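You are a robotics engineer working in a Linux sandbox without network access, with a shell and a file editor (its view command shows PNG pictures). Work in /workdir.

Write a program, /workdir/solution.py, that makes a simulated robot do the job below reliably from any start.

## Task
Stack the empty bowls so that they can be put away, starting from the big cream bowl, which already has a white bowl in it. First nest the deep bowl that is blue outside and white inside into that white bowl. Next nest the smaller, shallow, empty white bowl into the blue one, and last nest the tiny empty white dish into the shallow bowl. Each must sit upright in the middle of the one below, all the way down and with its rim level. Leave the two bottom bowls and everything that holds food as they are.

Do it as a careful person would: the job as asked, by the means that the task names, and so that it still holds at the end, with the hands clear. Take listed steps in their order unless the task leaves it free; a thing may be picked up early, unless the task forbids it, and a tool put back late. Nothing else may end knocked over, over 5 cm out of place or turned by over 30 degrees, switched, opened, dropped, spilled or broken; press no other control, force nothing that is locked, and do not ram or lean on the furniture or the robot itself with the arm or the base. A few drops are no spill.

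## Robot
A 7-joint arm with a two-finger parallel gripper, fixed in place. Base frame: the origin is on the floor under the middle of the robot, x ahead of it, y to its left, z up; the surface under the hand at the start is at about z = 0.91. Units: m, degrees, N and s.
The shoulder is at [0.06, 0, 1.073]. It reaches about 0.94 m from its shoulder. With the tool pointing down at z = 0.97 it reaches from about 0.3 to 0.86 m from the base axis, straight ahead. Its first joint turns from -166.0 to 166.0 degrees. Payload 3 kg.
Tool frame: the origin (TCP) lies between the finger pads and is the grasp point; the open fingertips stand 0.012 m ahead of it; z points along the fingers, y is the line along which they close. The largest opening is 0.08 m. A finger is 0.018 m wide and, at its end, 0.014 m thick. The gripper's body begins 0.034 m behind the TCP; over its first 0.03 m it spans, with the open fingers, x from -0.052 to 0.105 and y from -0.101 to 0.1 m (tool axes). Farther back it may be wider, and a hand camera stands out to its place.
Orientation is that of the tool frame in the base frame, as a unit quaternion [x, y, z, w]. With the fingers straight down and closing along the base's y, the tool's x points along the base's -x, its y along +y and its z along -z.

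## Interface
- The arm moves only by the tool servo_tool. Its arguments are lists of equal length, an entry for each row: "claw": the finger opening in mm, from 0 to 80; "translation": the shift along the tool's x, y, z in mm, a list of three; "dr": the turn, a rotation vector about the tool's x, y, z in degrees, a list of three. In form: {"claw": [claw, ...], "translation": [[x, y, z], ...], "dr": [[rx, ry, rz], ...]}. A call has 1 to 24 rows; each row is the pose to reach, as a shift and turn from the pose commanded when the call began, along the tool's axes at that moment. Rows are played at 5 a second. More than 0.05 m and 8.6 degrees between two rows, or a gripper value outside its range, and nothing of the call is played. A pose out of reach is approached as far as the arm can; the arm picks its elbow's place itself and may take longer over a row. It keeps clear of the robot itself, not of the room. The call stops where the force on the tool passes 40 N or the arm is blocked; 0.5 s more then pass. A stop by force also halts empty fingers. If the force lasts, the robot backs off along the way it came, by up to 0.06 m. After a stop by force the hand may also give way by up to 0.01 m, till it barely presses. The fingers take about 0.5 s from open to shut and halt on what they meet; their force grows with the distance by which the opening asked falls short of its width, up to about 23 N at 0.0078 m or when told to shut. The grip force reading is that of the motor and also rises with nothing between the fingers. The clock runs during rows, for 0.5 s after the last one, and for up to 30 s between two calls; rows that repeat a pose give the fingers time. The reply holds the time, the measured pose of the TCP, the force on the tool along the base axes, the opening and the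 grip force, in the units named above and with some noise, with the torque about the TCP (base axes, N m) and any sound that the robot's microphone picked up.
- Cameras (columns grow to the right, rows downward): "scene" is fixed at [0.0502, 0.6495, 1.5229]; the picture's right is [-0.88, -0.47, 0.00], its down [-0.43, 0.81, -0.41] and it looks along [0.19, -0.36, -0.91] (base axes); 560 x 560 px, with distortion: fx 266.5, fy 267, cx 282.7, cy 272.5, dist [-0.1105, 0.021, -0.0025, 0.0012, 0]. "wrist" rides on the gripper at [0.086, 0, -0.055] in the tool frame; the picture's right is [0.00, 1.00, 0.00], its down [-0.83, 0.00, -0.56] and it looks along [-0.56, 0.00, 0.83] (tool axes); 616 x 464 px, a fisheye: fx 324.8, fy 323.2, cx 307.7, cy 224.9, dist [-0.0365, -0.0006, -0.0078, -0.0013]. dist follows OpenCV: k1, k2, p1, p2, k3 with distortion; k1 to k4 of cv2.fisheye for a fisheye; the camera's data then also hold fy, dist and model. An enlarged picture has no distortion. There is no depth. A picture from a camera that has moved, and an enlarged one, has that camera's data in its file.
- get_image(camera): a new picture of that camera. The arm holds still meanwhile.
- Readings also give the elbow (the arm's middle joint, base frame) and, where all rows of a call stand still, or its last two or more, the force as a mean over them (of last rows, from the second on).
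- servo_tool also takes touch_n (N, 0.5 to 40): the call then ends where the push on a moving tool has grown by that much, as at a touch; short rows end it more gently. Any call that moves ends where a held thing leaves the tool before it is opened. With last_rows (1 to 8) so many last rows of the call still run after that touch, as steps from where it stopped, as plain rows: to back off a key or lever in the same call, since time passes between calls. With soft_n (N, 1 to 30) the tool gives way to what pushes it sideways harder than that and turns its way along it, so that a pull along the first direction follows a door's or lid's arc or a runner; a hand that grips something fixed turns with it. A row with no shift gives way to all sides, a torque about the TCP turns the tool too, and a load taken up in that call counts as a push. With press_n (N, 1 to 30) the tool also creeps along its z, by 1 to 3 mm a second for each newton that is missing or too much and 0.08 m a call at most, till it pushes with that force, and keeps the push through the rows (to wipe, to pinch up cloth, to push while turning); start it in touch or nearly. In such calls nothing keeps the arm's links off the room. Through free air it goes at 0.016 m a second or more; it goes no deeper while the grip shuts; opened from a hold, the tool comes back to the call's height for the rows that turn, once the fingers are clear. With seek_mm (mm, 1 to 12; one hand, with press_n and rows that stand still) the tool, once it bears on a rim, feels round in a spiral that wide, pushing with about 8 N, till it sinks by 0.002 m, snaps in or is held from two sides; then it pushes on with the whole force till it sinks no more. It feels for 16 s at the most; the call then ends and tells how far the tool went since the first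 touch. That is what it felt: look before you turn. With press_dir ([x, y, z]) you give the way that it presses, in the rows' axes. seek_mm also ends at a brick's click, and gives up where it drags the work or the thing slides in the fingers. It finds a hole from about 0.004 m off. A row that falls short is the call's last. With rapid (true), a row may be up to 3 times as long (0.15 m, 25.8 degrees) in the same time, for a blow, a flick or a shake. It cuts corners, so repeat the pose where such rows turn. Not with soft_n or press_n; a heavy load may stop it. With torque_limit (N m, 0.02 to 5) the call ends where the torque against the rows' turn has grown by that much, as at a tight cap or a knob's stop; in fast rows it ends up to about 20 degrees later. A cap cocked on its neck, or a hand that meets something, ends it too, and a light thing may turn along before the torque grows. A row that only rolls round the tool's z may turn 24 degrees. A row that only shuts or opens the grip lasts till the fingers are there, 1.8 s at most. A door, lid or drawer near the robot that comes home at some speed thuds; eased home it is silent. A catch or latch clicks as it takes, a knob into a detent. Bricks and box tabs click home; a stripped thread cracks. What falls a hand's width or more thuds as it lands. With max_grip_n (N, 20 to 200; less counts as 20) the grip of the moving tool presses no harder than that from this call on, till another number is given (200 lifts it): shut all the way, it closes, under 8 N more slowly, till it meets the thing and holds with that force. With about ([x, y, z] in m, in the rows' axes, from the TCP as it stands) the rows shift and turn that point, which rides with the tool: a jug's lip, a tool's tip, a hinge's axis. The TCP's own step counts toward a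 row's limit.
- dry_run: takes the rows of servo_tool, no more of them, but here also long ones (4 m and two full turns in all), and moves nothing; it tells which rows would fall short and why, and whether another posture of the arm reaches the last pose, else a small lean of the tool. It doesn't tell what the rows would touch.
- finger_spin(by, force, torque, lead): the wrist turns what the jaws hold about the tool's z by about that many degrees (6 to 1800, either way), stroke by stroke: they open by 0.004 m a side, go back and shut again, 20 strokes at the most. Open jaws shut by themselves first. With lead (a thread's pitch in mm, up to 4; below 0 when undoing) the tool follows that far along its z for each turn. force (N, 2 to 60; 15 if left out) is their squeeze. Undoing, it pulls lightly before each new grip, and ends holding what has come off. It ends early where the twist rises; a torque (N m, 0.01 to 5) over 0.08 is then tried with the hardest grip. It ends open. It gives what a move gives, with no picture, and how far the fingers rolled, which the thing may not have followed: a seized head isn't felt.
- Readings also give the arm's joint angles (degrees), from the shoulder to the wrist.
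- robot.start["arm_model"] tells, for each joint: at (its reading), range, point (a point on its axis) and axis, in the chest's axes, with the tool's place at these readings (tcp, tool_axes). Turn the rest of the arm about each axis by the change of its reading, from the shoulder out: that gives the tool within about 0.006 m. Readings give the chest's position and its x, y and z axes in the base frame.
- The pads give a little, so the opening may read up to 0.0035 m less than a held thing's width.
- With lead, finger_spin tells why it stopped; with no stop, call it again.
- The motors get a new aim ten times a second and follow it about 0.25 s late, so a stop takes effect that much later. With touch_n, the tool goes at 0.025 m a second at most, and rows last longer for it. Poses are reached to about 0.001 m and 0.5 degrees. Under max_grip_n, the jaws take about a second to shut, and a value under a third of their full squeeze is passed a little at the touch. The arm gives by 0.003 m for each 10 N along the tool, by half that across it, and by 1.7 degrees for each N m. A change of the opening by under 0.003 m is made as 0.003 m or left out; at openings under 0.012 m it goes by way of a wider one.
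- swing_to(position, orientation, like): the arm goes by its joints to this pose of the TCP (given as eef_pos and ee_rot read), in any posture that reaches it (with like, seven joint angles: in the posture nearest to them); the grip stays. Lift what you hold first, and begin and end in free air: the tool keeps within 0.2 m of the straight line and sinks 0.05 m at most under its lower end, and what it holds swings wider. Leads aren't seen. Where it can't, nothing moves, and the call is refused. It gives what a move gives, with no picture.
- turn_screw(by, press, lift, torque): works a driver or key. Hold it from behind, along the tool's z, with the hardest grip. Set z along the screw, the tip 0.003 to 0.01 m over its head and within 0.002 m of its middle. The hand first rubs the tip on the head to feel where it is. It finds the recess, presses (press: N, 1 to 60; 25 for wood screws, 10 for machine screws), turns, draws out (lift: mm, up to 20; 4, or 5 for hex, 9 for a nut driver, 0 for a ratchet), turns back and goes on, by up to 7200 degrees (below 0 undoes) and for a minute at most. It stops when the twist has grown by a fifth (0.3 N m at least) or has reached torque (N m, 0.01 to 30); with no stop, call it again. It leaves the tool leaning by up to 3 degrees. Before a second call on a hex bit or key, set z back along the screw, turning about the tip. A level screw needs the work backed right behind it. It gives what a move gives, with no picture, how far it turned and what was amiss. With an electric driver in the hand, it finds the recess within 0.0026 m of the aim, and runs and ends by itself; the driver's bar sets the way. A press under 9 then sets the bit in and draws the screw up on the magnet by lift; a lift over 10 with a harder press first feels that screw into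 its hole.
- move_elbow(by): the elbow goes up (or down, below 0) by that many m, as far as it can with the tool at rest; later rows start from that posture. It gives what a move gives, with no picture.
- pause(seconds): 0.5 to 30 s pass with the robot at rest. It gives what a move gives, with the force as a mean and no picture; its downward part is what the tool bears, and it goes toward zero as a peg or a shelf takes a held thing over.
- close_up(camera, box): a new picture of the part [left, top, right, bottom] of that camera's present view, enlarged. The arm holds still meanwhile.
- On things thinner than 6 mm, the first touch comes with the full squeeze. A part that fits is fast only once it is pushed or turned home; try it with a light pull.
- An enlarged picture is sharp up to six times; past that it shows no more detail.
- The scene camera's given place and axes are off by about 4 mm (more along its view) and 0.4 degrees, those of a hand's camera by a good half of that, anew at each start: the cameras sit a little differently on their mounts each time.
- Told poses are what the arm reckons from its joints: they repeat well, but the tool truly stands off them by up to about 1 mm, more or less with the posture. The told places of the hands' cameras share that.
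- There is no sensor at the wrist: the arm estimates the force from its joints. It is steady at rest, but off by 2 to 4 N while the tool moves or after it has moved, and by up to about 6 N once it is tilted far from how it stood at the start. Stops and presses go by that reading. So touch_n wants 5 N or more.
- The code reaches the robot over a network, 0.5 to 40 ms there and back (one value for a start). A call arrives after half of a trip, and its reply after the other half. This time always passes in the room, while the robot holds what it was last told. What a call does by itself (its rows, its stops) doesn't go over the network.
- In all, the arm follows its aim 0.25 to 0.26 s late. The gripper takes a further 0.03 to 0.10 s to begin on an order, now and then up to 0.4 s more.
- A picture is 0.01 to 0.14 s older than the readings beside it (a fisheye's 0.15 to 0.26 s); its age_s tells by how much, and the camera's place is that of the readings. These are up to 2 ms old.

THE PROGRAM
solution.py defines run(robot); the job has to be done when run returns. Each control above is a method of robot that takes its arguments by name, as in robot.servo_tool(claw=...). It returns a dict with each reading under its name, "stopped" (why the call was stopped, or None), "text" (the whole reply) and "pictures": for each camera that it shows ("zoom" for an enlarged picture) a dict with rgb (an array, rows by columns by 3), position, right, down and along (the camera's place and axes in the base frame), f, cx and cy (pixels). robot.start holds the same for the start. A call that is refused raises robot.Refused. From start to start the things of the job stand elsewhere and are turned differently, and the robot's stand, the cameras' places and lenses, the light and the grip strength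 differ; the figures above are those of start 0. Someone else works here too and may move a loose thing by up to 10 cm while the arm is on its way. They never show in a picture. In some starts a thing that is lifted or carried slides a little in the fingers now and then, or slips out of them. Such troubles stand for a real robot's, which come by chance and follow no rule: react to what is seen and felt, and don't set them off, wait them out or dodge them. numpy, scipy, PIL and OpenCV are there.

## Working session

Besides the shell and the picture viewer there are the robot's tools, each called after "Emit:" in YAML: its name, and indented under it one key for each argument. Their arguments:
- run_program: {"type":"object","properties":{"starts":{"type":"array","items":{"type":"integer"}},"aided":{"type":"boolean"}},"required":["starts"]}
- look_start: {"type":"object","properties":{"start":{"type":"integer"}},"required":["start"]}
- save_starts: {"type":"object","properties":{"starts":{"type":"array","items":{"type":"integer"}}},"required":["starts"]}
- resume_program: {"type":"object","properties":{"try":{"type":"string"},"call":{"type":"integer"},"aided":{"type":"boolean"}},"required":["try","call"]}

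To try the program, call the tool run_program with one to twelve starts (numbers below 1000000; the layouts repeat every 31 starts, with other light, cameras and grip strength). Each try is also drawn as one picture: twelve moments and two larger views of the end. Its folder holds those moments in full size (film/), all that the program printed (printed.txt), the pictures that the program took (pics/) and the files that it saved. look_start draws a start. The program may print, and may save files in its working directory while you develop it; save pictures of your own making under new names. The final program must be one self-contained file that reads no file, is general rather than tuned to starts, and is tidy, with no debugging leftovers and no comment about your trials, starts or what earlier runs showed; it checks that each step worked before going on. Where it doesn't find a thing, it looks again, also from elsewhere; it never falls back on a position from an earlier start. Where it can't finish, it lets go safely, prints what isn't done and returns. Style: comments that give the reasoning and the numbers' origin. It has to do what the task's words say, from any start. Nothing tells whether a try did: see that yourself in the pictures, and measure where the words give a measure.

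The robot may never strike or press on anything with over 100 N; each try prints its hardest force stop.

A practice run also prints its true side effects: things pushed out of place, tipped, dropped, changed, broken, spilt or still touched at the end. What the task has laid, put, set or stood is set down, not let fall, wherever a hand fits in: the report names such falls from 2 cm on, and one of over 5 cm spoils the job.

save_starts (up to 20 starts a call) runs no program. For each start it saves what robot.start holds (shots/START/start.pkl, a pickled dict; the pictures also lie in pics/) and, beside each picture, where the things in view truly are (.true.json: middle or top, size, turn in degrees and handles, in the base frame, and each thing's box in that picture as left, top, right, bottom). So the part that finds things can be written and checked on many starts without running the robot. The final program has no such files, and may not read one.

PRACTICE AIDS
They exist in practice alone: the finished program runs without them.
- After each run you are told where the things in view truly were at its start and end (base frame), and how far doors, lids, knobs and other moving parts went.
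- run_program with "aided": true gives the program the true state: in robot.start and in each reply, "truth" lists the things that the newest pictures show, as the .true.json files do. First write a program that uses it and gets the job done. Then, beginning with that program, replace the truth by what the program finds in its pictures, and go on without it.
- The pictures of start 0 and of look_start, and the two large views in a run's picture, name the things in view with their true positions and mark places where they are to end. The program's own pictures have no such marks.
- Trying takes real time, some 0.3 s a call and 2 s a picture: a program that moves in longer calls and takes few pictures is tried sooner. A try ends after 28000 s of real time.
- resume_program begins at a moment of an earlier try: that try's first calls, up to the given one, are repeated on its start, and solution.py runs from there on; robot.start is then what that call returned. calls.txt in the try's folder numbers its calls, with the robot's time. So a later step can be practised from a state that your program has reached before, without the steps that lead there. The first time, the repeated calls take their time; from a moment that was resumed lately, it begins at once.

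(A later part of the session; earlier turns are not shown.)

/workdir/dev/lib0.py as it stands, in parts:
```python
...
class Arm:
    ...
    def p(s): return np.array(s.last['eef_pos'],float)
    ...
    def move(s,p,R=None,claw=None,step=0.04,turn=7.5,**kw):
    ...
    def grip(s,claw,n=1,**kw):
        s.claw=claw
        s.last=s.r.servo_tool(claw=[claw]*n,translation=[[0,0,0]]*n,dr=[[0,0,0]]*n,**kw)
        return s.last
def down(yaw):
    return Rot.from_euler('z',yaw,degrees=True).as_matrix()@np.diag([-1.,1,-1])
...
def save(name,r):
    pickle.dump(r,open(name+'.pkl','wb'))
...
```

```bash
cd /workdir; cat > dev/e2.py <<'E'
def pinchR(phi,s,lean):
    u=np.array([np.cos(np.radians(phi)),np.sin(np.radians(phi)),0]); Z=np.array([0,0,1.]); a=np.radians(lean)
    z=-np.cos(a)*Z-np.sin(a)*u; y=s*(np.cos(a)*u-np.sin(a)*Z)
    return np.column_stack([np.cross(y,z),y,z]),u
def run(robot):
    a=Arm(robot)
    def truth(tag,names=('cereal bowl','small white bowl','sauce dish','serving bowl')):
        r=robot.get_image(camera='wrist'); save(tag,r)
        T=[t for t in r['truth'] if t['name'] in names]
        print(tag,r['eef_pos'],'F',r['wrist_force'],r['ft_torque'],'w',r['grip_width'],r['gripper_force'])
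        for t in T: print('    ',t['name'],t['centre'],'tilt',t.get('tilt'),t.get('foot_top_z'))
        return T
    C=np.array([0.346,0.347])
    def job(tag,name,guess,rw,h,lean,depth,phi,s,phi2,zrim):
        R,u=pinchR(phi,s,lean)
        a.move([a.p[0],a.p[1],1.15]); c=np.array(guess)
        a.move([*(c+u[:2]*rw),1.15],R,claw=30)
        for k in range(2):
            T=[t for t in truth(tag+'_pre%d'%k,(name,)) if np.linalg.norm(np.array(t['centre'][:2])-C)>.1]; c=np.array(T[0]['centre'][:2])
            rim=np.array([*(c+u[:2]*rw),.91+h])
            a.move(rim-R[:,2]*0.035,R); robot.pause(seconds=2)
        g=rim+R[:,2]*(depth-0.012)
        a.move(g,R,step=0.01); a.grip(0); truth(tag+'_shut',(name,))
        a.move(g+[0,0,0.03],R,step=0.01); a.grip(0,3); truth(tag+'_lift',(name,))
        a.move([g[0],g[1],1.03+h],R,step=0.02)
        R2,u2=pinchR(phi2,s,lean)
        rim2=np.array([*(C+u2[:2]*rw),zrim]); g2=rim2+R2[:,2]*(depth-0.012)
        a.move([g2[0],g2[1],1.03+h],R2,step=0.03); truth(tag+'_over',(name,))
        a.move(g2+[0,0,0.035],R2,step=0.015)
        r=a.move(g2-[0,0,0.005],R2,step=0.004,touch_n=5); print(r['text'][:300]); truth(tag+'_touch')
        robot.get_image(camera='scene')
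        a.grip(16); truth(tag+'_open')
        a.move(a.p-R2[:,2]*0.05,R2,step=0.01); truth(tag+'_off')
    job('blue','cereal bowl',[0.022,0.466],0.0735,0.068,10,0.018,0,-1,140,0.997) if 0 else job('blue','cereal bowl',[0.022,0.466],0.0735,0.068,10,0.018,170,1,150,0.997)
    job('sh','small white bowl',[0.135,0.675],0.0595,0.041,10,0.014,-40,-1,-60,0.985)
    job('dish','sauce dish',[0.476,0.586],0.0385,0.025,10,0.012,-30,-1,-60,0.975)
    a.move([a.p[0],a.p[1],1.2]); truth('end')
E
cat dev/lib0.py dev/e2.py > solution.py
```

```text
(no output)
```

Emit:
run_program:
  starts: [0]
  aided: true

```text
start 0: the program crashed; ended at 4 s after 3 calls; force stops 0; side effects: none; picture: runs/004_start0/film.png
truly, at the start (base frame, m): cereal bowl middle [0.022, 0.466, 0.944], turned -45.0 degrees; rice bowl top [0.346, 0.347, 0.926], turned -45.0 degrees; small white bowl middle [0.135, 0.675, 0.931], turned -45.0 degrees; rice bowl top [0.022, 0.466, 0.918], turned -45.0 degrees; sauce dish middle [0.476, 0.586, 0.923], turned -132.0 degrees; white bowl top [0.135, 0.675, 0.916], turned -45.0 degrees; serving bowl middle [0.346, 0.347, 0.96], turned -45.0 degrees; cereal bowl middle [0.346, 0.347, 0.952], turned -45.0 degrees; goji berry dish middle [0.399, 0.647, 0.928], turned -45.0 degrees; lid middle [0.557, 0.292, 1.093], turned -45.0 degrees; lid middle [-0.01, 0.81, 1.163], turned -42.0 degrees; star anise middle [0.224, 0.759, 0.923], turned -26.0 degrees; star anise middle [0.209, 0.768, 0.93], turned -11.0 degrees; star anise middle [0.202, 0.759, 0.921], turned -45.0 degrees; spice bowl middle [0.214, 0.78, 0.93], turned -45.0 degrees; teaspoon middle [0.112, 0.768, 0.95], turned 7.0 degrees
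truly, at the end (base frame, m): cereal bowl middle [0.022, 0.466, 0.944], turned -45.0 degrees; rice bowl top [0.346, 0.347, 0.926], turned -45.0 degrees; small white bowl middle [0.135, 0.675, 0.931], turned -45.0 degrees; rice bowl top [0.022, 0.466, 0.918], turned -45.0 degrees; sauce dish middle [0.476, 0.586, 0.923], turned -132.0 degrees; white bowl top [0.135, 0.675, 0.916], turned -45.0 degrees; peeled chestnut middle [-0.111, 0.672, 0.963], turned -159.0 degrees; peeled chestnut middle [-0.087, 0.675, 0.952], turned -143.0 degrees; peeled chestnut middle [-0.123, 0.694, 0.973], turned 136.0 degrees; peeled chestnut middle [-0.135, 0.663, 0.944], turned 141.0 degrees; peeled chestnut middle [-0.105, 0.67, 0.94], turned -28.0 degrees; peeled chestnut middle [-0.09, 0.701, 0.966], turned -50.0 degrees; peeled chestnut middle [-0.067, 0.706, 0.962], turned -152.0 degrees; peeled chestnut middle [-0.129, 0.694, 0.952], turned 141.0 degrees; peeled chestnut middle [-0.075, 0.7, 0.944], turned 19.0 degrees; peeled chestnut middle [-0.112, 0.719, 0.973], turned -144.0 degrees
Traceback (most recent call last):
  File "solution.py", line 80, in run
    job('blue','cereal bowl',[0.022,0.466],0.0735,0.068,10,0.018,0,-1,140,0.997) if 0 else job('blue','cereal bowl',[0.022,0.466],0.0735,0.068,10,0.018,170,1,150,0.997)
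                                                                                           ~~~^^^^^^^^^^^^^^^^^^^^^^^^^^^^^^^^^^^^^^^^^^^^^^^^^^^^^^^^^^^^^^^^^^^^^^^^^^
  File "solution.py", line 65, in job
    T=[t for t in truth(tag+'_pre%d'%k,(name,)) if np.linalg.norm(np.array(t['centre'][:2])-C)>.1]; c=np.array(T[0]['centre'][:2])
                  ~~~~~^^^^^^^^^^^^^^^^^^^^^^^^
  File "solution.py", line 56, in truth
    print(tag,r['eef_pos'],'F',r['wrist_force'],r['ft_torque'],'w',r['grip_width'],r['gripper_force'])
              ~^^^^^^^^^^^
KeyError: 'eef_pos'
```

```bash
cd /workdir; python3 - <<'E'
import pickle
r=pickle.load(open('runs/003_start0/shallow.pkl','rb')); print(r.keys(), r['text'])
E
sed -i "s/r=robot.get_image(camera='wrist'); save(tag,r)/r=robot.get_image(camera='wrist'); r={**a.last,**r}; save(tag,r)/; s/robot.pause(seconds=2)/a.last=robot.pause(seconds=2)/" dev/e2.py; cat dev/lib0.py dev/e2.py > solution.py
```

```text
dict_keys(['stopped', 'text', 'taken', 'truth', 'pictures']) taken
```

Emit:
run_program:
  starts: [0]
  aided: true

```text
start 0: the program ran to its end; ended at 78 s after 77 calls; force stops 0; side effects: none; picture: runs/005_start0/film.png
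truly, at the start (base frame, m): cereal bowl middle [0.022, 0.466, 0.944], turned -45.0 degrees; rice bowl top [0.346, 0.347, 0.926], turned -45.0 degrees; small white bowl middle [0.135, 0.675, 0.931], turned -45.0 degrees; rice bowl top [0.022, 0.466, 0.918], turned -45.0 degrees; sauce dish middle [0.476, 0.586, 0.923], turned -132.0 degrees; white bowl top [0.135, 0.675, 0.916], turned -45.0 degrees; serving bowl middle [0.346, 0.347, 0.96], turned -45.0 degrees; cereal bowl middle [0.346, 0.347, 0.952], turned -45.0 degrees; goji berry dish middle [0.399, 0.647, 0.928], turned -45.0 degrees; lid middle [0.557, 0.292, 1.093], turned -45.0 degrees; lid middle [-0.01, 0.81, 1.163], turned -42.0 degrees; star anise middle [0.224, 0.759, 0.923], turned -26.0 degrees; star anise middle [0.209, 0.768, 0.93], turned -11.0 degrees; star anise middle [0.202, 0.759, 0.921], turned -45.0 degrees; spice bowl middle [0.214, 0.78, 0.93], turned -45.0 degrees; teaspoon middle [0.112, 0.768, 0.95], turned 7.0 degrees
truly, at the end (base frame, m): cereal bowl middle [0.345, 0.347, 0.979], turned -65.0 degrees; rice bowl top [0.35, 0.34, 0.926], turned -45.0 degrees; small white bowl middle [0.348, 0.341, 0.976], turned -65.0 degrees; rice bowl top [0.344, 0.349, 0.954], turned -65.0 degrees; sauce dish middle [0.348, 0.342, 0.974], turned -161.0 degrees; white bowl top [0.348, 0.341, 0.962], turned -65.0 degrees; lid middle [0.557, 0.292, 1.093], turned -45.0 degrees; serving bowl middle [0.346, 0.347, 0.96], turned -45.0 degrees; cereal bowl middle [0.35, 0.34, 0.952], turned -45.0 degrees; soy sauce bottle middle [0.557, 0.292, 1.004], turned -45.0 degrees; dial middle [0.65, 0.34, 0.958], turned to 0.0 degrees (shut 0.0, open 355.0); kitchen timer middle [0.65, 0.34, 0.927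], turned -35.0 degrees; goji berry dish middle [0.399, 0.647, 0.928], turned -45.0 degrees
truly, parts that move: cutlery drawer slides from 0 (shut) to 420 (open) mm: 0 at the start, 0 to 0 on the way, 0 at the end; dial turns from 0 (shut) to 355 (open) degrees: 0 at the start, 0 to 0 on the way, 0 at the end; kitchen scale tare button slides from 0 (shut) to 2 (open) mm: -0 at the start, -0 to -0 on the way, -0 at the end
476, 0.586, 0.923] tilt 0 [0.91, 0.935]
dish_shut [0.5084, 0.5675, 0.9373] F [-0.7, 0.8, 2.9] [0.27, 0.26, -0.03] w 0.0058 22.9
     sauce dish [0.477, 0.585, 0.923] tilt 2 [0.909, 0.938]
dish_lift [0.5108, 0.5662, 0.9626] F [-1.6, 1.2, 0.6] [0.0, -0.05, -0.01] w 0.0051 23.4
     sauce dish [0.48, 0.584, 0.945] tilt 7 [0.927, 0.963]
dish_over [0.3656, 0.3138, 1.0552] F [-0.4, 0.5, -1.5] [0.15, 0.0, 0.0] w 0.0051 23.0
     sauce dish [0.348, 0.344, 1.037] tilt 8 [1.019, 1.056]
STOP stopped in row 5: the force on the tool changed by as much as was asked; the commanded pose now lies on the row's line, as far along as the tool got
t: 73.8
eef_pos: [0.3643, 0.3138, 1.0008]
ee_rot: [-0.257, 0.963, 0.083, -0.021]
wrist_force: [-0.8, -0.1, -0.3]
ft_torque: [0.22, 0.06, -0.03]
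grip_width: 0.0051
gripper_force: 23.1
joint angles: [59.5, -15.1, -16.4, 146.7, 7.6, 45.6, 8.4]
elbow: [0.077, -0.0169, 1.3991]
joints allow a turn about t
dish_touch [0.3643, 0.3138, 1.0008] F [-0.8, -0.1, -0.3] [0.22, 0.06, -0.03] w 0.0051 23.1
     cereal bowl [0.343, 0.352, 0.979] tilt 5 [0.937, 1.022]
     small white bowl [0.345, 0.347, 0.976] tilt 1 [0.954, 0.998]
     sauce dish [0.347, 0.344, 0.983] tilt 8 [0.964, 1.002]
     serving bowl [0.346, 0.347, 0.96] tilt 0 [0.91, 1.01]
     cereal bowl [0.347, 0.345, 0.952] tilt 0 [0.918, 0.986]
dish_open [0.3649, 0.3133, 1.0014] F [-2.4, 0.7, 0.6] [0.26, -0.22, 0.04] w 0.0157 0.0
     cereal bowl [0.345, 0.347, 0.979] tilt 6 [0.937, 1.022]
     small white bowl [0.348, 0.342, 0.976] tilt 1 [0.954, 0.999]
     sauce dish [0.348, 0.343, 0.974] tilt 1 [0.96, 0.988]
     cereal bowl [0.35, 0.34, 0.952] tilt 0 [0.918, 0.986]
     serving bowl [0.346, 0.347, 0.96] tilt 0 [0.91, 1.01]
dish_off [0.3697, 0.305, 1.0501] F [-1.0, 0.2, 0.3] [0.07, -0.14, 0.0] w 0.016 0.0
     cereal bowl [0.345, 0.347, 0.979] tilt 5 [0.937, 1.022]
     small white bowl [0.348, 0.341, 0.976] tilt 1 [0.954, 0.998]
     sauce dish [0.348, 0.342, 0.974] tilt 1 [0.961, 0.987]
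     serving bowl [0.346, 0.347, 0.96] tilt 0 [0.91, 1.01]
     cereal bowl [0.35, 0.34, 0.952] tilt 0 [0.918, 0.986]
end [0.3692, 0.3053, 1.1998] F [-0.2, -1.2, -2.0] [0.28, -0.01, 0.03] w 0.016 0.1
     cereal bowl [0.345, 0.347, 0.979] tilt 5 [0.937, 1.022]
     small white bowl [0.348, 0.341, 0.976] tilt 1 [0.954, 0.998]
     sauce dish [0.348, 0.342, 0.974] tilt 1 [0.961, 0.987]
     serving bowl [0.346, 0.347, 0.96] tilt 0 [0.91, 1.01]
     cereal bowl [0.35, 0.34, 0.952] tilt 0 [0.918, 0.986]
```

```bash
cd /workdir; grep -v -E '^(t:|eef_pos|ee_rot|wrist_force|ft_torque|grip_width|gripper_force|joint|elbow)' runs/005_start0/printed.txt | head -90 | cut -c1-170
```

```text
blue_pre0 [-0.0514, 0.479, 1.1497] F [-0.6, 1.8, -0.1] [-0.2, 0.0, 0.01] w 0.0298 0.1
     cereal bowl [0.022, 0.466, 0.944] tilt 0 [0.91, 0.978]
blue_pre1 [-0.0559, 0.4801, 1.0123] F [-1.3, 0.6, -0.8] [-0.07, -0.1, 0.02] w 0.0298 0.1
     cereal bowl [0.022, 0.466, 0.944] tilt 0 [0.91, 0.978]
blue_shut [-0.0493, 0.4786, 0.9729] F [1.5, -1.1, 1.6] [0.06, -0.52, -0.1] w 0.0061 22.7
     cereal bowl [0.02, 0.467, 0.944] tilt 0 [0.91, 0.978]
blue_lift [-0.0496, 0.4783, 1.0016] F [-0.4, -0.4, -3.7] [0.09, 0.08, -0.05] w 0.0042 23.2
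     cereal bowl [0.016, 0.469, 0.963] tilt 9 [0.913, 1.012]
blue_over [0.2839, 0.3823, 1.0983] F [-1.2, 0.7, -3.9] [0.11, 0.14, -0.16] w 0.0042 22.5
     cereal bowl [0.342, 0.351, 1.06] tilt 8 [1.012, 1.108]
     cereal bowl [0.346, 0.347, 0.952] tilt 0 [0.918, 0.986]
STOP stopped in row 4: the force on the tool changed by as much as was asked; the commanded pose now lies on the row's line, as far along as the tool got
blue_touch [0.2829, 0.3841, 1.0185] F [-1.1, 1.0, -2.1] [-0.01, -0.19, 0.02] w 0.0042 22.6
     cereal bowl [0.342, 0.352, 0.982] tilt 7 [0.936, 1.028]
     small white bowl [0.135, 0.675, 0.931] tilt 0 [0.91, 0.951]
     sauce dish [0.476, 0.586, 0.923] tilt 0 [0.91, 0.935]
     serving bowl [0.346, 0.347, 0.96] tilt 0 [0.91, 1.01]
     cereal bowl [0.347, 0.347, 0.952] tilt 0 [0.917, 0.987]
blue_open [0.283, 0.3841, 1.0186] F [1.3, 0.9, -0.7] [-0.09, 0.08, -0.06] w 0.0163 0.0
     cereal bowl [0.344, 0.35, 0.977] tilt 0 [0.943, 1.011]
     small white bowl [0.135, 0.675, 0.931] tilt 0 [0.91, 0.951]
     sauce dish [0.476, 0.586, 0.923] tilt 0 [0.91, 0.935]
     serving bowl [0.346, 0.347, 0.96] tilt 0 [0.91, 1.01]
     cereal bowl [0.346, 0.347, 0.952] tilt 0 [0.918, 0.986]
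blue_off [0.2752, 0.3874, 1.0674] F [-0.3, 0.2, 2.1] [0.03, -0.04, -0.02] w 0.0163 0.0
     cereal bowl [0.344, 0.35, 0.977] tilt 0 [0.943, 1.011]
     small white bowl [0.135, 0.675, 0.931] tilt 0 [0.91, 0.951]
     sauce dish [0.476, 0.586, 0.923] tilt 0 [0.91, 0.935]
     serving bowl [0.346, 0.347, 0.96] tilt 0 [0.91, 1.01]
     cereal bowl [0.346, 0.347, 0.952] tilt 0 [0.918, 0.986]
sh_pre0 [0.1804, 0.6366, 1.1494] F [-0.2, 0.2, 0.8] [0.05, 0.0, -0.03] w 0.0301 0.0
     small white bowl [0.135, 0.675, 0.931] tilt 0 [0.91, 0.951]
sh_pre1 [0.1849, 0.6336, 0.9852] F [-0.9, -0.1, -1.0] [0.15, 0.01, 0.09] w 0.0301 0.0
     small white bowl [0.094, 0.609, 0.931] tilt 0 [0.91, 0.951]
sh_shut [0.1383, 0.5711, 0.9504] F [-1.1, 0.3, 2.7] [0.23, 0.16, 0.16] w 0.0048 23.2
     small white bowl [0.096, 0.608, 0.931] tilt 1 [0.91, 0.952]
sh_lift [0.1398, 0.5712, 0.9778] F [-0.8, -0.3, -2.3] [0.0, -0.22, 0.09] w 0.0035 23.3
     small white bowl [0.099, 0.606, 0.951] tilt 9 [0.921, 0.981]
sh_over [0.3765, 0.2967, 1.0717] F [-0.9, 0.0, -1.7] [-0.13, -0.1, -0.11] w 0.0035 23.1
     small white bowl [0.35, 0.344, 1.045] tilt 8 [1.015, 1.075]
STOP stopped in row 4: the force on the tool changed by as much as was asked; the commanded pose now lies on the row's line, as far along as the tool got
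sh_touch [0.376, 0.2953, 1.0115] F [-1.0, 2.0, 1.7] [-0.19, -0.14, 0.07] w 0.0035 22.9
     cereal bowl [0.339, 0.357, 0.985] tilt 16 [0.928, 1.041]
     small white bowl [0.349, 0.343, 0.985] tilt 8 [0.955, 1.014]
     sauce dish [0.476, 0.586, 0.923] tilt 0 [0.91, 0.935]
     serving bowl [0.346, 0.347, 0.96] tilt 0 [0.91, 1.01]
     cereal bowl [0.346, 0.347, 0.952] tilt 0 [0.918, 0.986]
sh_open [0.3756, 0.2952, 1.0118] F [-1.4, 2.0, 2.7] [-0.04, -0.12, 0.03] w 0.0154 0.0
     cereal bowl [0.34, 0.357, 0.985] tilt 16 [0.929, 1.041]
     small white bowl [0.349, 0.342, 0.983] tilt 7 [0.954, 1.013]
     sauce dish [0.476, 0.586, 0.923] tilt 0 [0.91, 0.935]
     serving bowl [0.346, 0.347, 0.96] tilt 0 [0.91, 1.01]
     cereal bowl [0.346, 0.347, 0.952] tilt 0 [0.918, 0.986]
sh_off [0.3803, 0.2882, 1.0608] F [-1.2, -0.4, 0.9] [0.01, 0.01, -0.06] w 0.0157 0.0
     cereal bowl [0.342, 0.353, 0.979] tilt 5 [0.937, 1.022]
     small white bowl [0.351, 0.338, 0.981] tilt 17 [0.94, 1.023]
     sauce dish [0.476, 0.586, 0.923] tilt 0 [0.91, 0.935]
     serving bowl [0.346, 0.347, 0.96] tilt 0 [0.91, 1.01]
     cereal bowl [0.346, 0.347, 0.952] tilt 0 [0.918, 0.986]
dish_pre0 [0.5106, 0.5657, 1.1505] F [-0.3, 0.2, 1.6] [-0.06, 0.03, -0.09] w 0.0294 0.1
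     sauce dish [0.476, 0.586, 0.923] tilt 0 [0.91, 0.935]
dish_pre1 [0.5135, 0.5644, 0.9684] F [1.1, 1.0, 1.6] [-0.17, 0.23, 0.01] w 0.0294 0.0
     sauce dish [0.476, 0.586, 0.923] tilt 0 [0.91, 0.935]
dish_shut [0.5084, 0.5675, 0.9373] F [-0.7, 0.8, 2.9] [0.27, 0.26, -0.03] w 0.0058 22.9
     sauce dish [0.477, 0.585, 0.923] tilt 2 [0.909, 0.938]
dish_lift [0.5108, 0.5662, 0.9626] F [-1.6, 1.2, 0.6] [0.0, -0.05, -0.01] w 0.0051 23.4
     sauce dish [0.48, 0.584, 0.945] tilt 7 [0.927, 0.963]
dish_over [0.3656, 0.3138, 1.0552] F [-0.4, 0.5, -1.5] [0.15, 0.0, 0.0] w 0.0051 23.0
     sauce dish [0.348, 0.344, 1.037] tilt 8 [1.019, 1.056]
STOP stopped in row 5: the force on the tool changed by as much as was asked; the commanded pose now lies on the row's line, as far along as the tool got
dish_touch [0.3643, 0.3138, 1.0008] F [-0.8, -0.1, -0.3] [0.22, 0.06, -0.03] w 0.0051 23.1
     cereal bowl [0.343, 0.352, 0.979] tilt 5 [0.937, 1.022]
     small white bowl [0.345, 0.347, 0.976] tilt 1 [0.954, 0.998]
     sauce dish [0.347, 0.344, 0.983] tilt 8 [0.964, 1.002]
     serving bowl [0.346, 0.347, 0.96] tilt 0 [0.91, 1.01]
     cereal bowl [0.347, 0.345, 0.952] tilt 0 [0.918, 0.986]
dish_open [0.3649, 0.3133, 1.0014] F [-2.4, 0.7, 0.6] [0.26, -0.22, 0.04] w 0.0157 0.0
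     cereal bowl [0.345, 0.347, 0.979] tilt 6 [0.937, 1.022]
     small white bowl [0.348, 0.342, 0.976] tilt 1 [0.954, 0.999]
     sauce dish [0.348, 0.343, 0.974] tilt 1 [0.96, 0.988]
     cereal bowl [0.35, 0.34, 0.952] tilt 0 [0.918, 0.986]
     serving bowl [0.346, 0.347, 0.96] tilt 0 [0.91, 1.01]
dish_off [0.3697, 0.305, 1.0501] F [-1.0, 0.2, 0.3] [0.07, -0.14, 0.0] w 0.016 0.0
     cereal bowl [0.345, 0.347, 0.979] tilt 5 [0.937, 1.022]
     small white bowl [0.348, 0.341, 0.976] tilt 1 [0.954, 0.998]
     sauce dish [0.348, 0.342, 0.974] tilt 1 [0.961, 0.987]
     serving bowl [0.346, 0.347, 0.96] tilt 0 [0.91, 1.01]
     cereal bowl [0.35, 0.34, 0.952] tilt 0 [0.918, 0.986]
end [0.3692, 0.3053, 1.1998] F [-0.2, -1.2, -2.0] [0.28, -0.01, 0.03] w 0.016 0.1
     cereal bowl [0.345, 0.347, 0.979] tilt 5 [0.937, 1.022]
```

View /workdir/runs/005_start0/film.png

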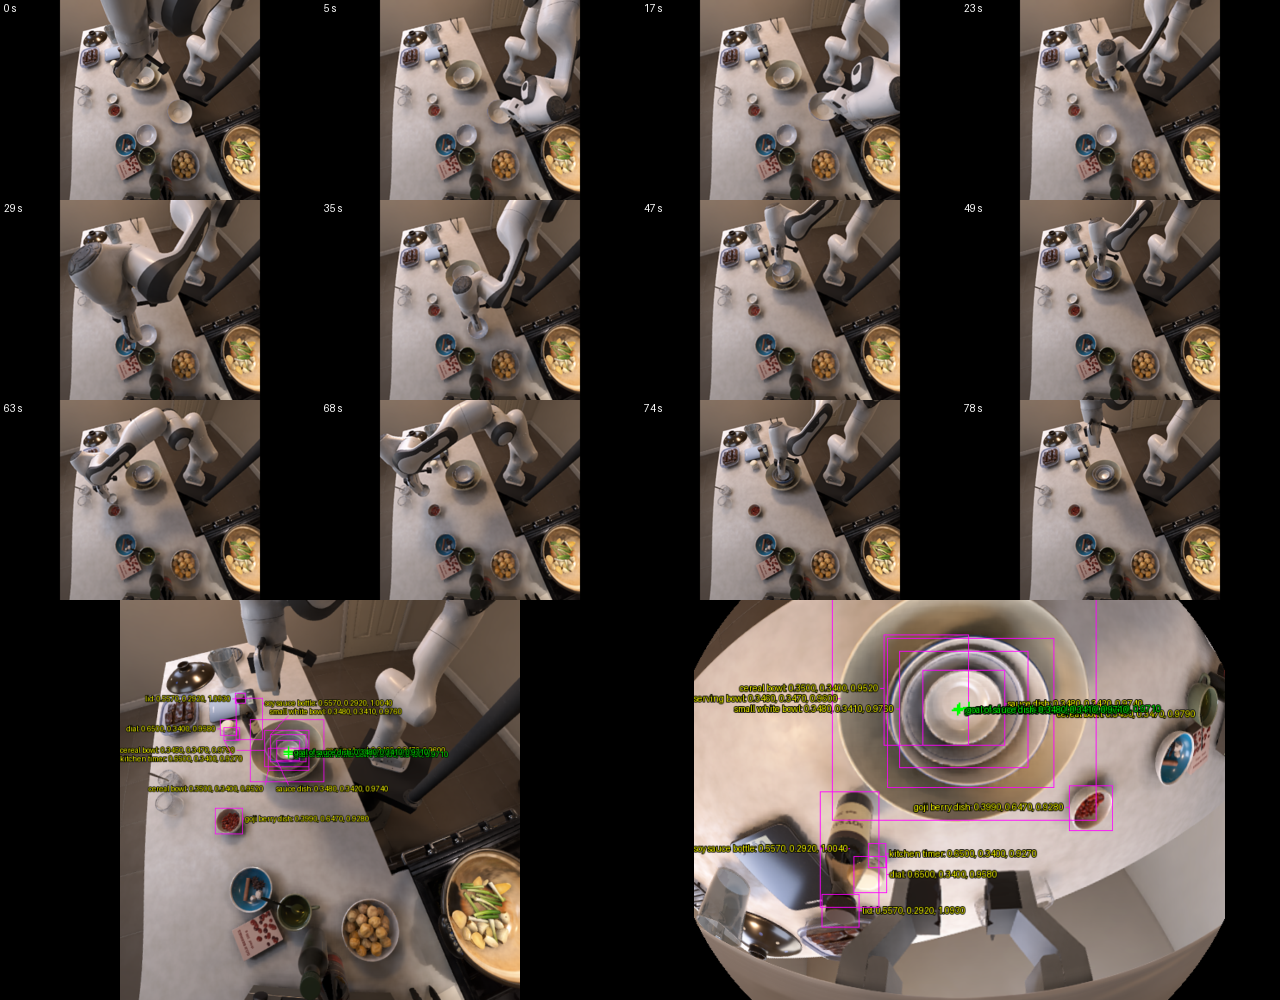

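```bash
cd /workdir; python3 - <<'E'
s=open('dev/e2.py').read()
s=s[:s.index("    job('blue'")]
s+='''
    def inside(tag,name,guess,h,depth,w0,yaw,zrim):
        R=down(yaw)
        a.move([a.p[0],a.p[1],1.15]); c=np.array(guess)
        a.move([*c,1.15],R,claw=w0)
        for k in range(3):
            T=[t for t in truth(tag+'_pre%d'%k,(name,))]; c=np.array(T[0]['centre'][:2])
            a.move([*c,.91+h+.035],R); a.last=robot.pause(seconds=1)
        g=np.array([*c,.91+h-depth+.012])
        a.move(g,R,step=0.01); truth(tag+'_in',(name,)); a.grip(80); truth(tag+'_spread',(name,))
        a.move(g+[0,0,0.03],R,step=0.01); a.grip(80,3); truth(tag+'_lift',(name,))
        a.move([g[0],g[1],1.03+h],R,step=0.02)
        g2=np.array([*C,zrim-depth+.012])
        a.move([g2[0],g2[1],1.03+h],R,step=0.03); truth(tag+'_over',(name,))
        a.move(g2+[0,0,0.015],R,step=0.015)
        r=a.move(g2-[0,0,0.005],R,step=0.004,touch_n=5); truth(tag+'_touch')
        a.grip(w0); truth(tag+'_open')
        a.move(a.p-R[:,2]*0.05,R,step=0.01); truth(tag+'_off')
    job('blue','cereal bowl',[0.022,0.466],0.0735,0.068,18,0.020,170,1,150,1.011)
    inside('sh','small white bowl',[0.135,0.675],0.041,0.020,55,50,0.9965)
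    inside('dish','sauce dish',[0.476,0.586],0.025,0.012,25,50,0.9865)
    a.move([a.p[0],a.p[1],1.2]); truth('end')
'''
open('dev/e3.py','w').write(s)
E
cat dev/lib0.py dev/e3.py > solution.py
```

```text
(no output)
```

Emit:
run_program:
  starts: [0]
  aided: true

```text
start 0: the program ran to its end; ended at 90 s after 83 calls; force stops 0; side effects: none; picture: runs/006_start0/film.png
truly, at the start (base frame, m): cereal bowl middle [0.022, 0.466, 0.944], turned -45.0 degrees; rice bowl top [0.346, 0.347, 0.926], turned -45.0 degrees; small white bowl middle [0.135, 0.675, 0.931], turned -45.0 degrees; rice bowl top [0.022, 0.466, 0.918], turned -45.0 degrees; sauce dish middle [0.476, 0.586, 0.923], turned -132.0 degrees; white bowl top [0.135, 0.675, 0.916], turned -45.0 degrees; serving bowl middle [0.346, 0.347, 0.96], turned -45.0 degrees; cereal bowl middle [0.346, 0.347, 0.952], turned -45.0 degrees; goji berry dish middle [0.399, 0.647, 0.928], turned -45.0 degrees; lid middle [0.557, 0.292, 1.093], turned -45.0 degrees; lid middle [-0.01, 0.81, 1.163], turned -42.0 degrees; star anise middle [0.224, 0.759, 0.923], turned -26.0 degrees; star anise middle [0.209, 0.768, 0.93], turned -11.0 degrees; star anise middle [0.202, 0.759, 0.921], turned -45.0 degrees; spice bowl middle [0.214, 0.78, 0.93], turned -45.0 degrees; teaspoon middle [0.112, 0.768, 0.95], turned 7.0 degrees
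truly, at the end (base frame, m): cereal bowl middle [0.346, 0.347, 0.977], turned -61.0 degrees; rice bowl top [0.346, 0.347, 0.926], turned -45.0 degrees; small white bowl middle [0.346, 0.347, 0.971], turned -45.0 degrees; rice bowl top [0.346, 0.347, 0.951], turned -61.0 degrees; sauce dish middle [0.345, 0.351, 0.969], turned -139.0 degrees; white bowl top [0.346, 0.347, 0.957], turned -45.0 degrees; lid middle [0.557, 0.292, 1.093], turned -45.0 degrees; serving bowl middle [0.346, 0.347, 0.96], turned -45.0 degrees; cereal bowl middle [0.346, 0.347, 0.952], turned -45.0 degrees; soy sauce bottle middle [0.557, 0.292, 1.004], turned -45.0 degrees; dial middle [0.65, 0.34, 0.958], turned to 0.0 degrees (shut 0.0, open 355.0); kitchen timer middle [0.65, 0.34, 0.927], turned -35.0 degrees; goji berry dish middle [0.399, 0.647, 0.928], turned -45.0 degrees
truly, parts that move: front right burner knob turns from 0 (shut) to 270 (open) degrees: 180 at the start, 180 to 180 on the way, 180 at the end; cutlery drawer slides from 0 (shut) to 420 (open) mm: 0 at the start, 0 to 0 on the way, 0 at the end; dial turns from 0 (shut) to 355 (open) degrees: 0 at the start, 0 to 0 on the way, 0 at the end
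 sauce dish [0.476, 0.586, 0.923] tilt 0 [0.91, 0.935]
dish_pre1 [0.4769, 0.5854, 0.9707] F [-0.9, 1.5, 0.4] [-0.12, -0.01, -0.1] w 0.025 0.1
     sauce dish [0.476, 0.586, 0.923] tilt 0 [0.91, 0.935]
dish_pre2 [0.4757, 0.5861, 0.9696] F [-1.2, 0.9, 1.8] [-0.07, -0.07, 0.02] w 0.025 0.0
     sauce dish [0.476, 0.586, 0.923] tilt 0 [0.91, 0.935]
dish_in [0.4757, 0.5861, 0.9351] F [0.5, 0.8, 0.2] [-0.03, -0.08, 0.0] w 0.025 0.0
     sauce dish [0.476, 0.586, 0.923] tilt 0 [0.91, 0.935]
dish_spread [0.476, 0.5859, 0.935] F [0.0, 0.7, -0.9] [-0.08, -0.06, 0.03] w 0.0352 0.1
     sauce dish [0.476, 0.586, 0.923] tilt 0 [0.91, 0.936]
dish_lift [0.4762, 0.5859, 0.9642] F [-0.9, -1.1, -1.2] [0.34, -0.06, 0.09] w 0.0352 0.0
     sauce dish [0.476, 0.586, 0.952] tilt 1 [0.939, 0.965]
dish_over [0.347, 0.3455, 1.0548] F [-0.7, 1.5, -0.1] [0.02, -0.02, 0.04] w 0.0355 0.0
     sauce dish [0.347, 0.346, 1.042] tilt 1 [1.029, 1.055]
dish_touch [0.3461, 0.3473, 0.9824] F [-1.5, 1.3, -0.8] [-0.11, -0.25, 0.01] w 0.0355 0.1
     cereal bowl [0.346, 0.347, 0.977] tilt 0 [0.943, 1.011]
     small white bowl [0.346, 0.347, 0.971] tilt 0 [0.95, 0.992]
     sauce dish [0.346, 0.348, 0.97] tilt 1 [0.957, 0.983]
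     serving bowl [0.346, 0.347, 0.96] tilt 0 [0.91, 1.01]
     cereal bowl [0.346, 0.347, 0.952] tilt 0 [0.918, 0.986]
dish_open [0.3457, 0.3471, 0.9827] F [0.0, 0.8, 1.6] [-0.02, 0.08, 0.01] w 0.0256 0.0
     cereal bowl [0.346, 0.347, 0.977] tilt 0 [0.943, 1.011]
     small white bowl [0.346, 0.347, 0.971] tilt 0 [0.951, 0.992]
     sauce dish [0.345, 0.351, 0.969] tilt 0 [0.957, 0.982]
     serving bowl [0.346, 0.347, 0.96] tilt 0 [0.91, 1.01]
     cereal bowl [0.346, 0.347, 0.952] tilt 0 [0.918, 0.986]
dish_off [0.3456, 0.3466, 1.0321] F [-0.7, 0.6, 0.2] [-0.14, 0.05, -0.2] w 0.0256 0.0
     cereal bowl [0.346, 0.347, 0.977] tilt 0 [0.943, 1.011]
     small white bowl [0.346, 0.347, 0.971] tilt 0 [0.951, 0.992]
     sauce dish [0.345, 0.351, 0.969] tilt 0 [0.957, 0.982]
     serving bowl [0.346, 0.347, 0.96] tilt 0 [0.91, 1.01]
     cereal bowl [0.346, 0.347, 0.952] tilt 0 [0.918, 0.986]
end [0.3457, 0.3477, 1.2007] F [1.6, 0.6, 1.2] [-0.11, 0.01, 0.02] w 0.0256 0.1
     cereal bowl [0.346, 0.347, 0.977] tilt 0 [0.943, 1.011]
     small white bowl [0.346, 0.347, 0.971] tilt 0 [0.951, 0.992]
     sauce dish [0.345, 0.351, 0.969] tilt 0 [0.957, 0.982]
     serving bowl [0.346, 0.347, 0.96] tilt 0 [0.91, 1.01]
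     cereal bowl [0.346, 0.347, 0.952] tilt 0 [0.918, 0.986]
```

```bash
cd /workdir; grep -v -E '^(t:|eef_pos|ee_rot|wrist_force|ft_torque|grip_width|gripper_force|joint|elbow)' runs/006_start0/printed.txt | grep -v -E 'serving|0.476, 0.586' | head -56 | cut -c1-150; python3 - <<'E'
import pickle
from PIL import Image
im=Image.new('RGB',(616*3,464*3))
for i,n in enumerate(['blue_pre1','blue_lift','blue_over','sh_pre2','sh_lift','sh_over','dish_pre2','dish_lift','dish_off']):
    r=pickle.load(open(f'runs/006_start0/{n}.pkl','rb')); im.paste(Image.fromarray(r['pictures']['wrist']['rgb']),(616*(i%3),464*(i//3)))
im.save('pics/a.png')
E
```

```text
blue_pre0 [-0.0513, 0.4791, 1.149] F [-0.5, 2.3, 0.1] [-0.17, -0.04, -0.05] w 0.0298 0.1
     cereal bowl [0.022, 0.466, 0.944] tilt 0 [0.91, 0.978]
blue_pre1 [-0.0612, 0.4805, 1.0118] F [-0.4, -1.2, -0.6] [0.16, 0.05, 0.05] w 0.0298 0.0
     cereal bowl [0.077, 0.443, 0.944] tilt 0 [0.91, 0.978]
blue_shut [0.0072, 0.4551, 0.9694] F [-1.2, 0.9, 0.0] [0.0, 0.14, 0.05] w 0.0096 23.2
     cereal bowl [0.08, 0.445, 0.944] tilt 0 [0.91, 0.979]
blue_lift [0.0071, 0.4561, 1.0015] F [-0.8, -0.7, -3.8] [0.17, 0.09, -0.05] w 0.0035 22.7
     cereal bowl [0.077, 0.445, 0.974] tilt 2 [0.937, 1.011]
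blue_over [0.2849, 0.3818, 1.0984] F [-1.7, 0.1, -3.5] [0.23, 0.07, -0.12] w 0.0035 22.6
     cereal bowl [0.347, 0.348, 1.071] tilt 2 [1.034, 1.109]
     cereal bowl [0.346, 0.347, 0.952] tilt 0 [0.918, 0.986]
STOP stopped in row 11: the force on the tool changed by as much as was asked; the commanded pose now lies on the row's line, as far along as the tool
blue_touch [0.2846, 0.3834, 1.0037] F [-0.9, 2.7, -3.4] [-0.15, -0.09, -0.11] w 0.0035 23.0
     cereal bowl [0.347, 0.35, 0.977] tilt 0 [0.942, 1.011]
     small white bowl [0.135, 0.675, 0.931] tilt 0 [0.91, 0.951]
     cereal bowl [0.346, 0.347, 0.952] tilt 0 [0.918, 0.986]
blue_open [0.2846, 0.3834, 1.0038] F [-0.6, 2.0, -0.3] [-0.27, -0.18, -0.05] w 0.0157 0.1
     cereal bowl [0.347, 0.35, 0.977] tilt 0 [0.943, 1.011]
     small white bowl [0.135, 0.675, 0.931] tilt 0 [0.91, 0.951]
     cereal bowl [0.346, 0.347, 0.952] tilt 0 [0.918, 0.986]
blue_off [0.2712, 0.3908, 1.0514] F [-1.5, 1.5, -1.6] [-0.09, -0.25, -0.23] w 0.0157 0.0
     cereal bowl [0.347, 0.35, 0.977] tilt 0 [0.943, 1.011]
     small white bowl [0.135, 0.675, 0.931] tilt 0 [0.91, 0.951]
     cereal bowl [0.346, 0.347, 0.952] tilt 0 [0.918, 0.986]
sh_pre0 [0.1359, 0.676, 1.1496] F [0.1, -0.4, 0.4] [0.14, -0.09, -0.02] w 0.0547 0.0
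     small white bowl [0.135, 0.675, 0.931] tilt 0 [0.91, 0.951]
sh_pre1 [0.1357, 0.6747, 0.9852] F [-1.9, 0.7, 1.1] [0.07, -0.18, -0.1] w 0.0547 0.2
     small white bowl [0.135, 0.675, 0.931] tilt 0 [0.91, 0.951]
sh_pre2 [0.1344, 0.6751, 0.9863] F [-0.3, 0.5, 0.5] [0.05, -0.01, 0.21] w 0.0547 0.2
     small white bowl [0.135, 0.675, 0.931] tilt 0 [0.91, 0.951]
sh_in [0.1356, 0.6751, 0.9425] F [-2.2, 1.1, 0.4] [-0.02, -0.35, -0.03] w 0.0547 0.0
     small white bowl [0.135, 0.675, 0.931] tilt 0 [0.91, 0.951]
sh_spread [0.1354, 0.675, 0.943] F [-1.8, 1.0, 2.4] [-0.01, -0.21, 0.03] w 0.0717 0.1
     small white bowl [0.136, 0.675, 0.931] tilt 0 [0.91, 0.951]
sh_lift [0.135, 0.6751, 0.972] F [-0.2, 1.3, -2.9] [-0.09, 0.04, -0.14] w 0.0717 0.0
     small white bowl [0.135, 0.674, 0.959] tilt 0 [0.938, 0.98]
sh_over [0.3465, 0.3474, 1.071] F [-0.7, 1.0, -3.1] [0.09, 0.01, 0.13] w 0.072 0.0
     small white bowl [0.346, 0.347, 1.058] tilt 0 [1.037, 1.079]
STOP stopped in row 5: the force on the tool changed by as much as was asked; the commanded pose now lies on the row's line, as far along as the tool 
sh_touch [0.3466, 0.3477, 0.9848] F [0.0, 0.8, -0.2] [-0.03, 0.04, -0.14] w 0.0723 0.2
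     cereal bowl [0.346, 0.347, 0.977] tilt 0 [0.943, 1.011]
     small white bowl [0.346, 0.347, 0.971] tilt 1 [0.95, 0.993]
     cereal bowl [0.346, 0.347, 0.952] tilt 0 [0.918, 0.986]
sh_open [0.3459, 0.3466, 0.9852] F [-0.1, -0.5, -0.2] [0.09, 0.01, 0.03] w 0.055 0.0
     cereal bowl [0.346, 0.347, 0.977] tilt 0 [0.943, 1.011]
     small white bowl [0.346, 0.347, 0.971] tilt 1 [0.95, 0.993]
     cereal bowl [0.346, 0.347, 0.952] tilt 0 [0.918, 0.986]
sh_off [0.3459, 0.3465, 1.0348] F [0.6, 1.0, -1.7] [-0.04, 0.13, -0.05] w 0.055 0.1
     cereal bowl [0.346, 0.347, 0.977] tilt 0 [0.943, 1.011]
     small white bowl [0.346, 0.347, 0.971] tilt 1 [0.95, 0.993]
     cereal bowl [0.346, 0.347, 0.952] tilt 0 [0.918, 0.986]
dish_pre0 [0.4761, 0.5866, 1.1481] F [-1.0, -0.1, -1.8] [0.1, -0.17, -0.01] w 0.025 0.1
dish_pre1 [0.4769, 0.5854, 0.9707] F [-0.9, 1.5, 0.4] [-0.12, -0.01, -0.1] w 0.025 0.1
dish_pre2 [0.4757, 0.5861, 0.9696] F [-1.2, 0.9, 1.8] [-0.07, -0.07, 0.02] w 0.025 0.0
dish_in [0.4757, 0.5861, 0.9351] F [0.5, 0.8, 0.2] [-0.03, -0.08, 0.0] w 0.025 0.0
dish_spread [0.476, 0.5859, 0.935] F [0.0, 0.7, -0.9] [-0.08, -0.06, 0.03] w 0.0352 0.1
```

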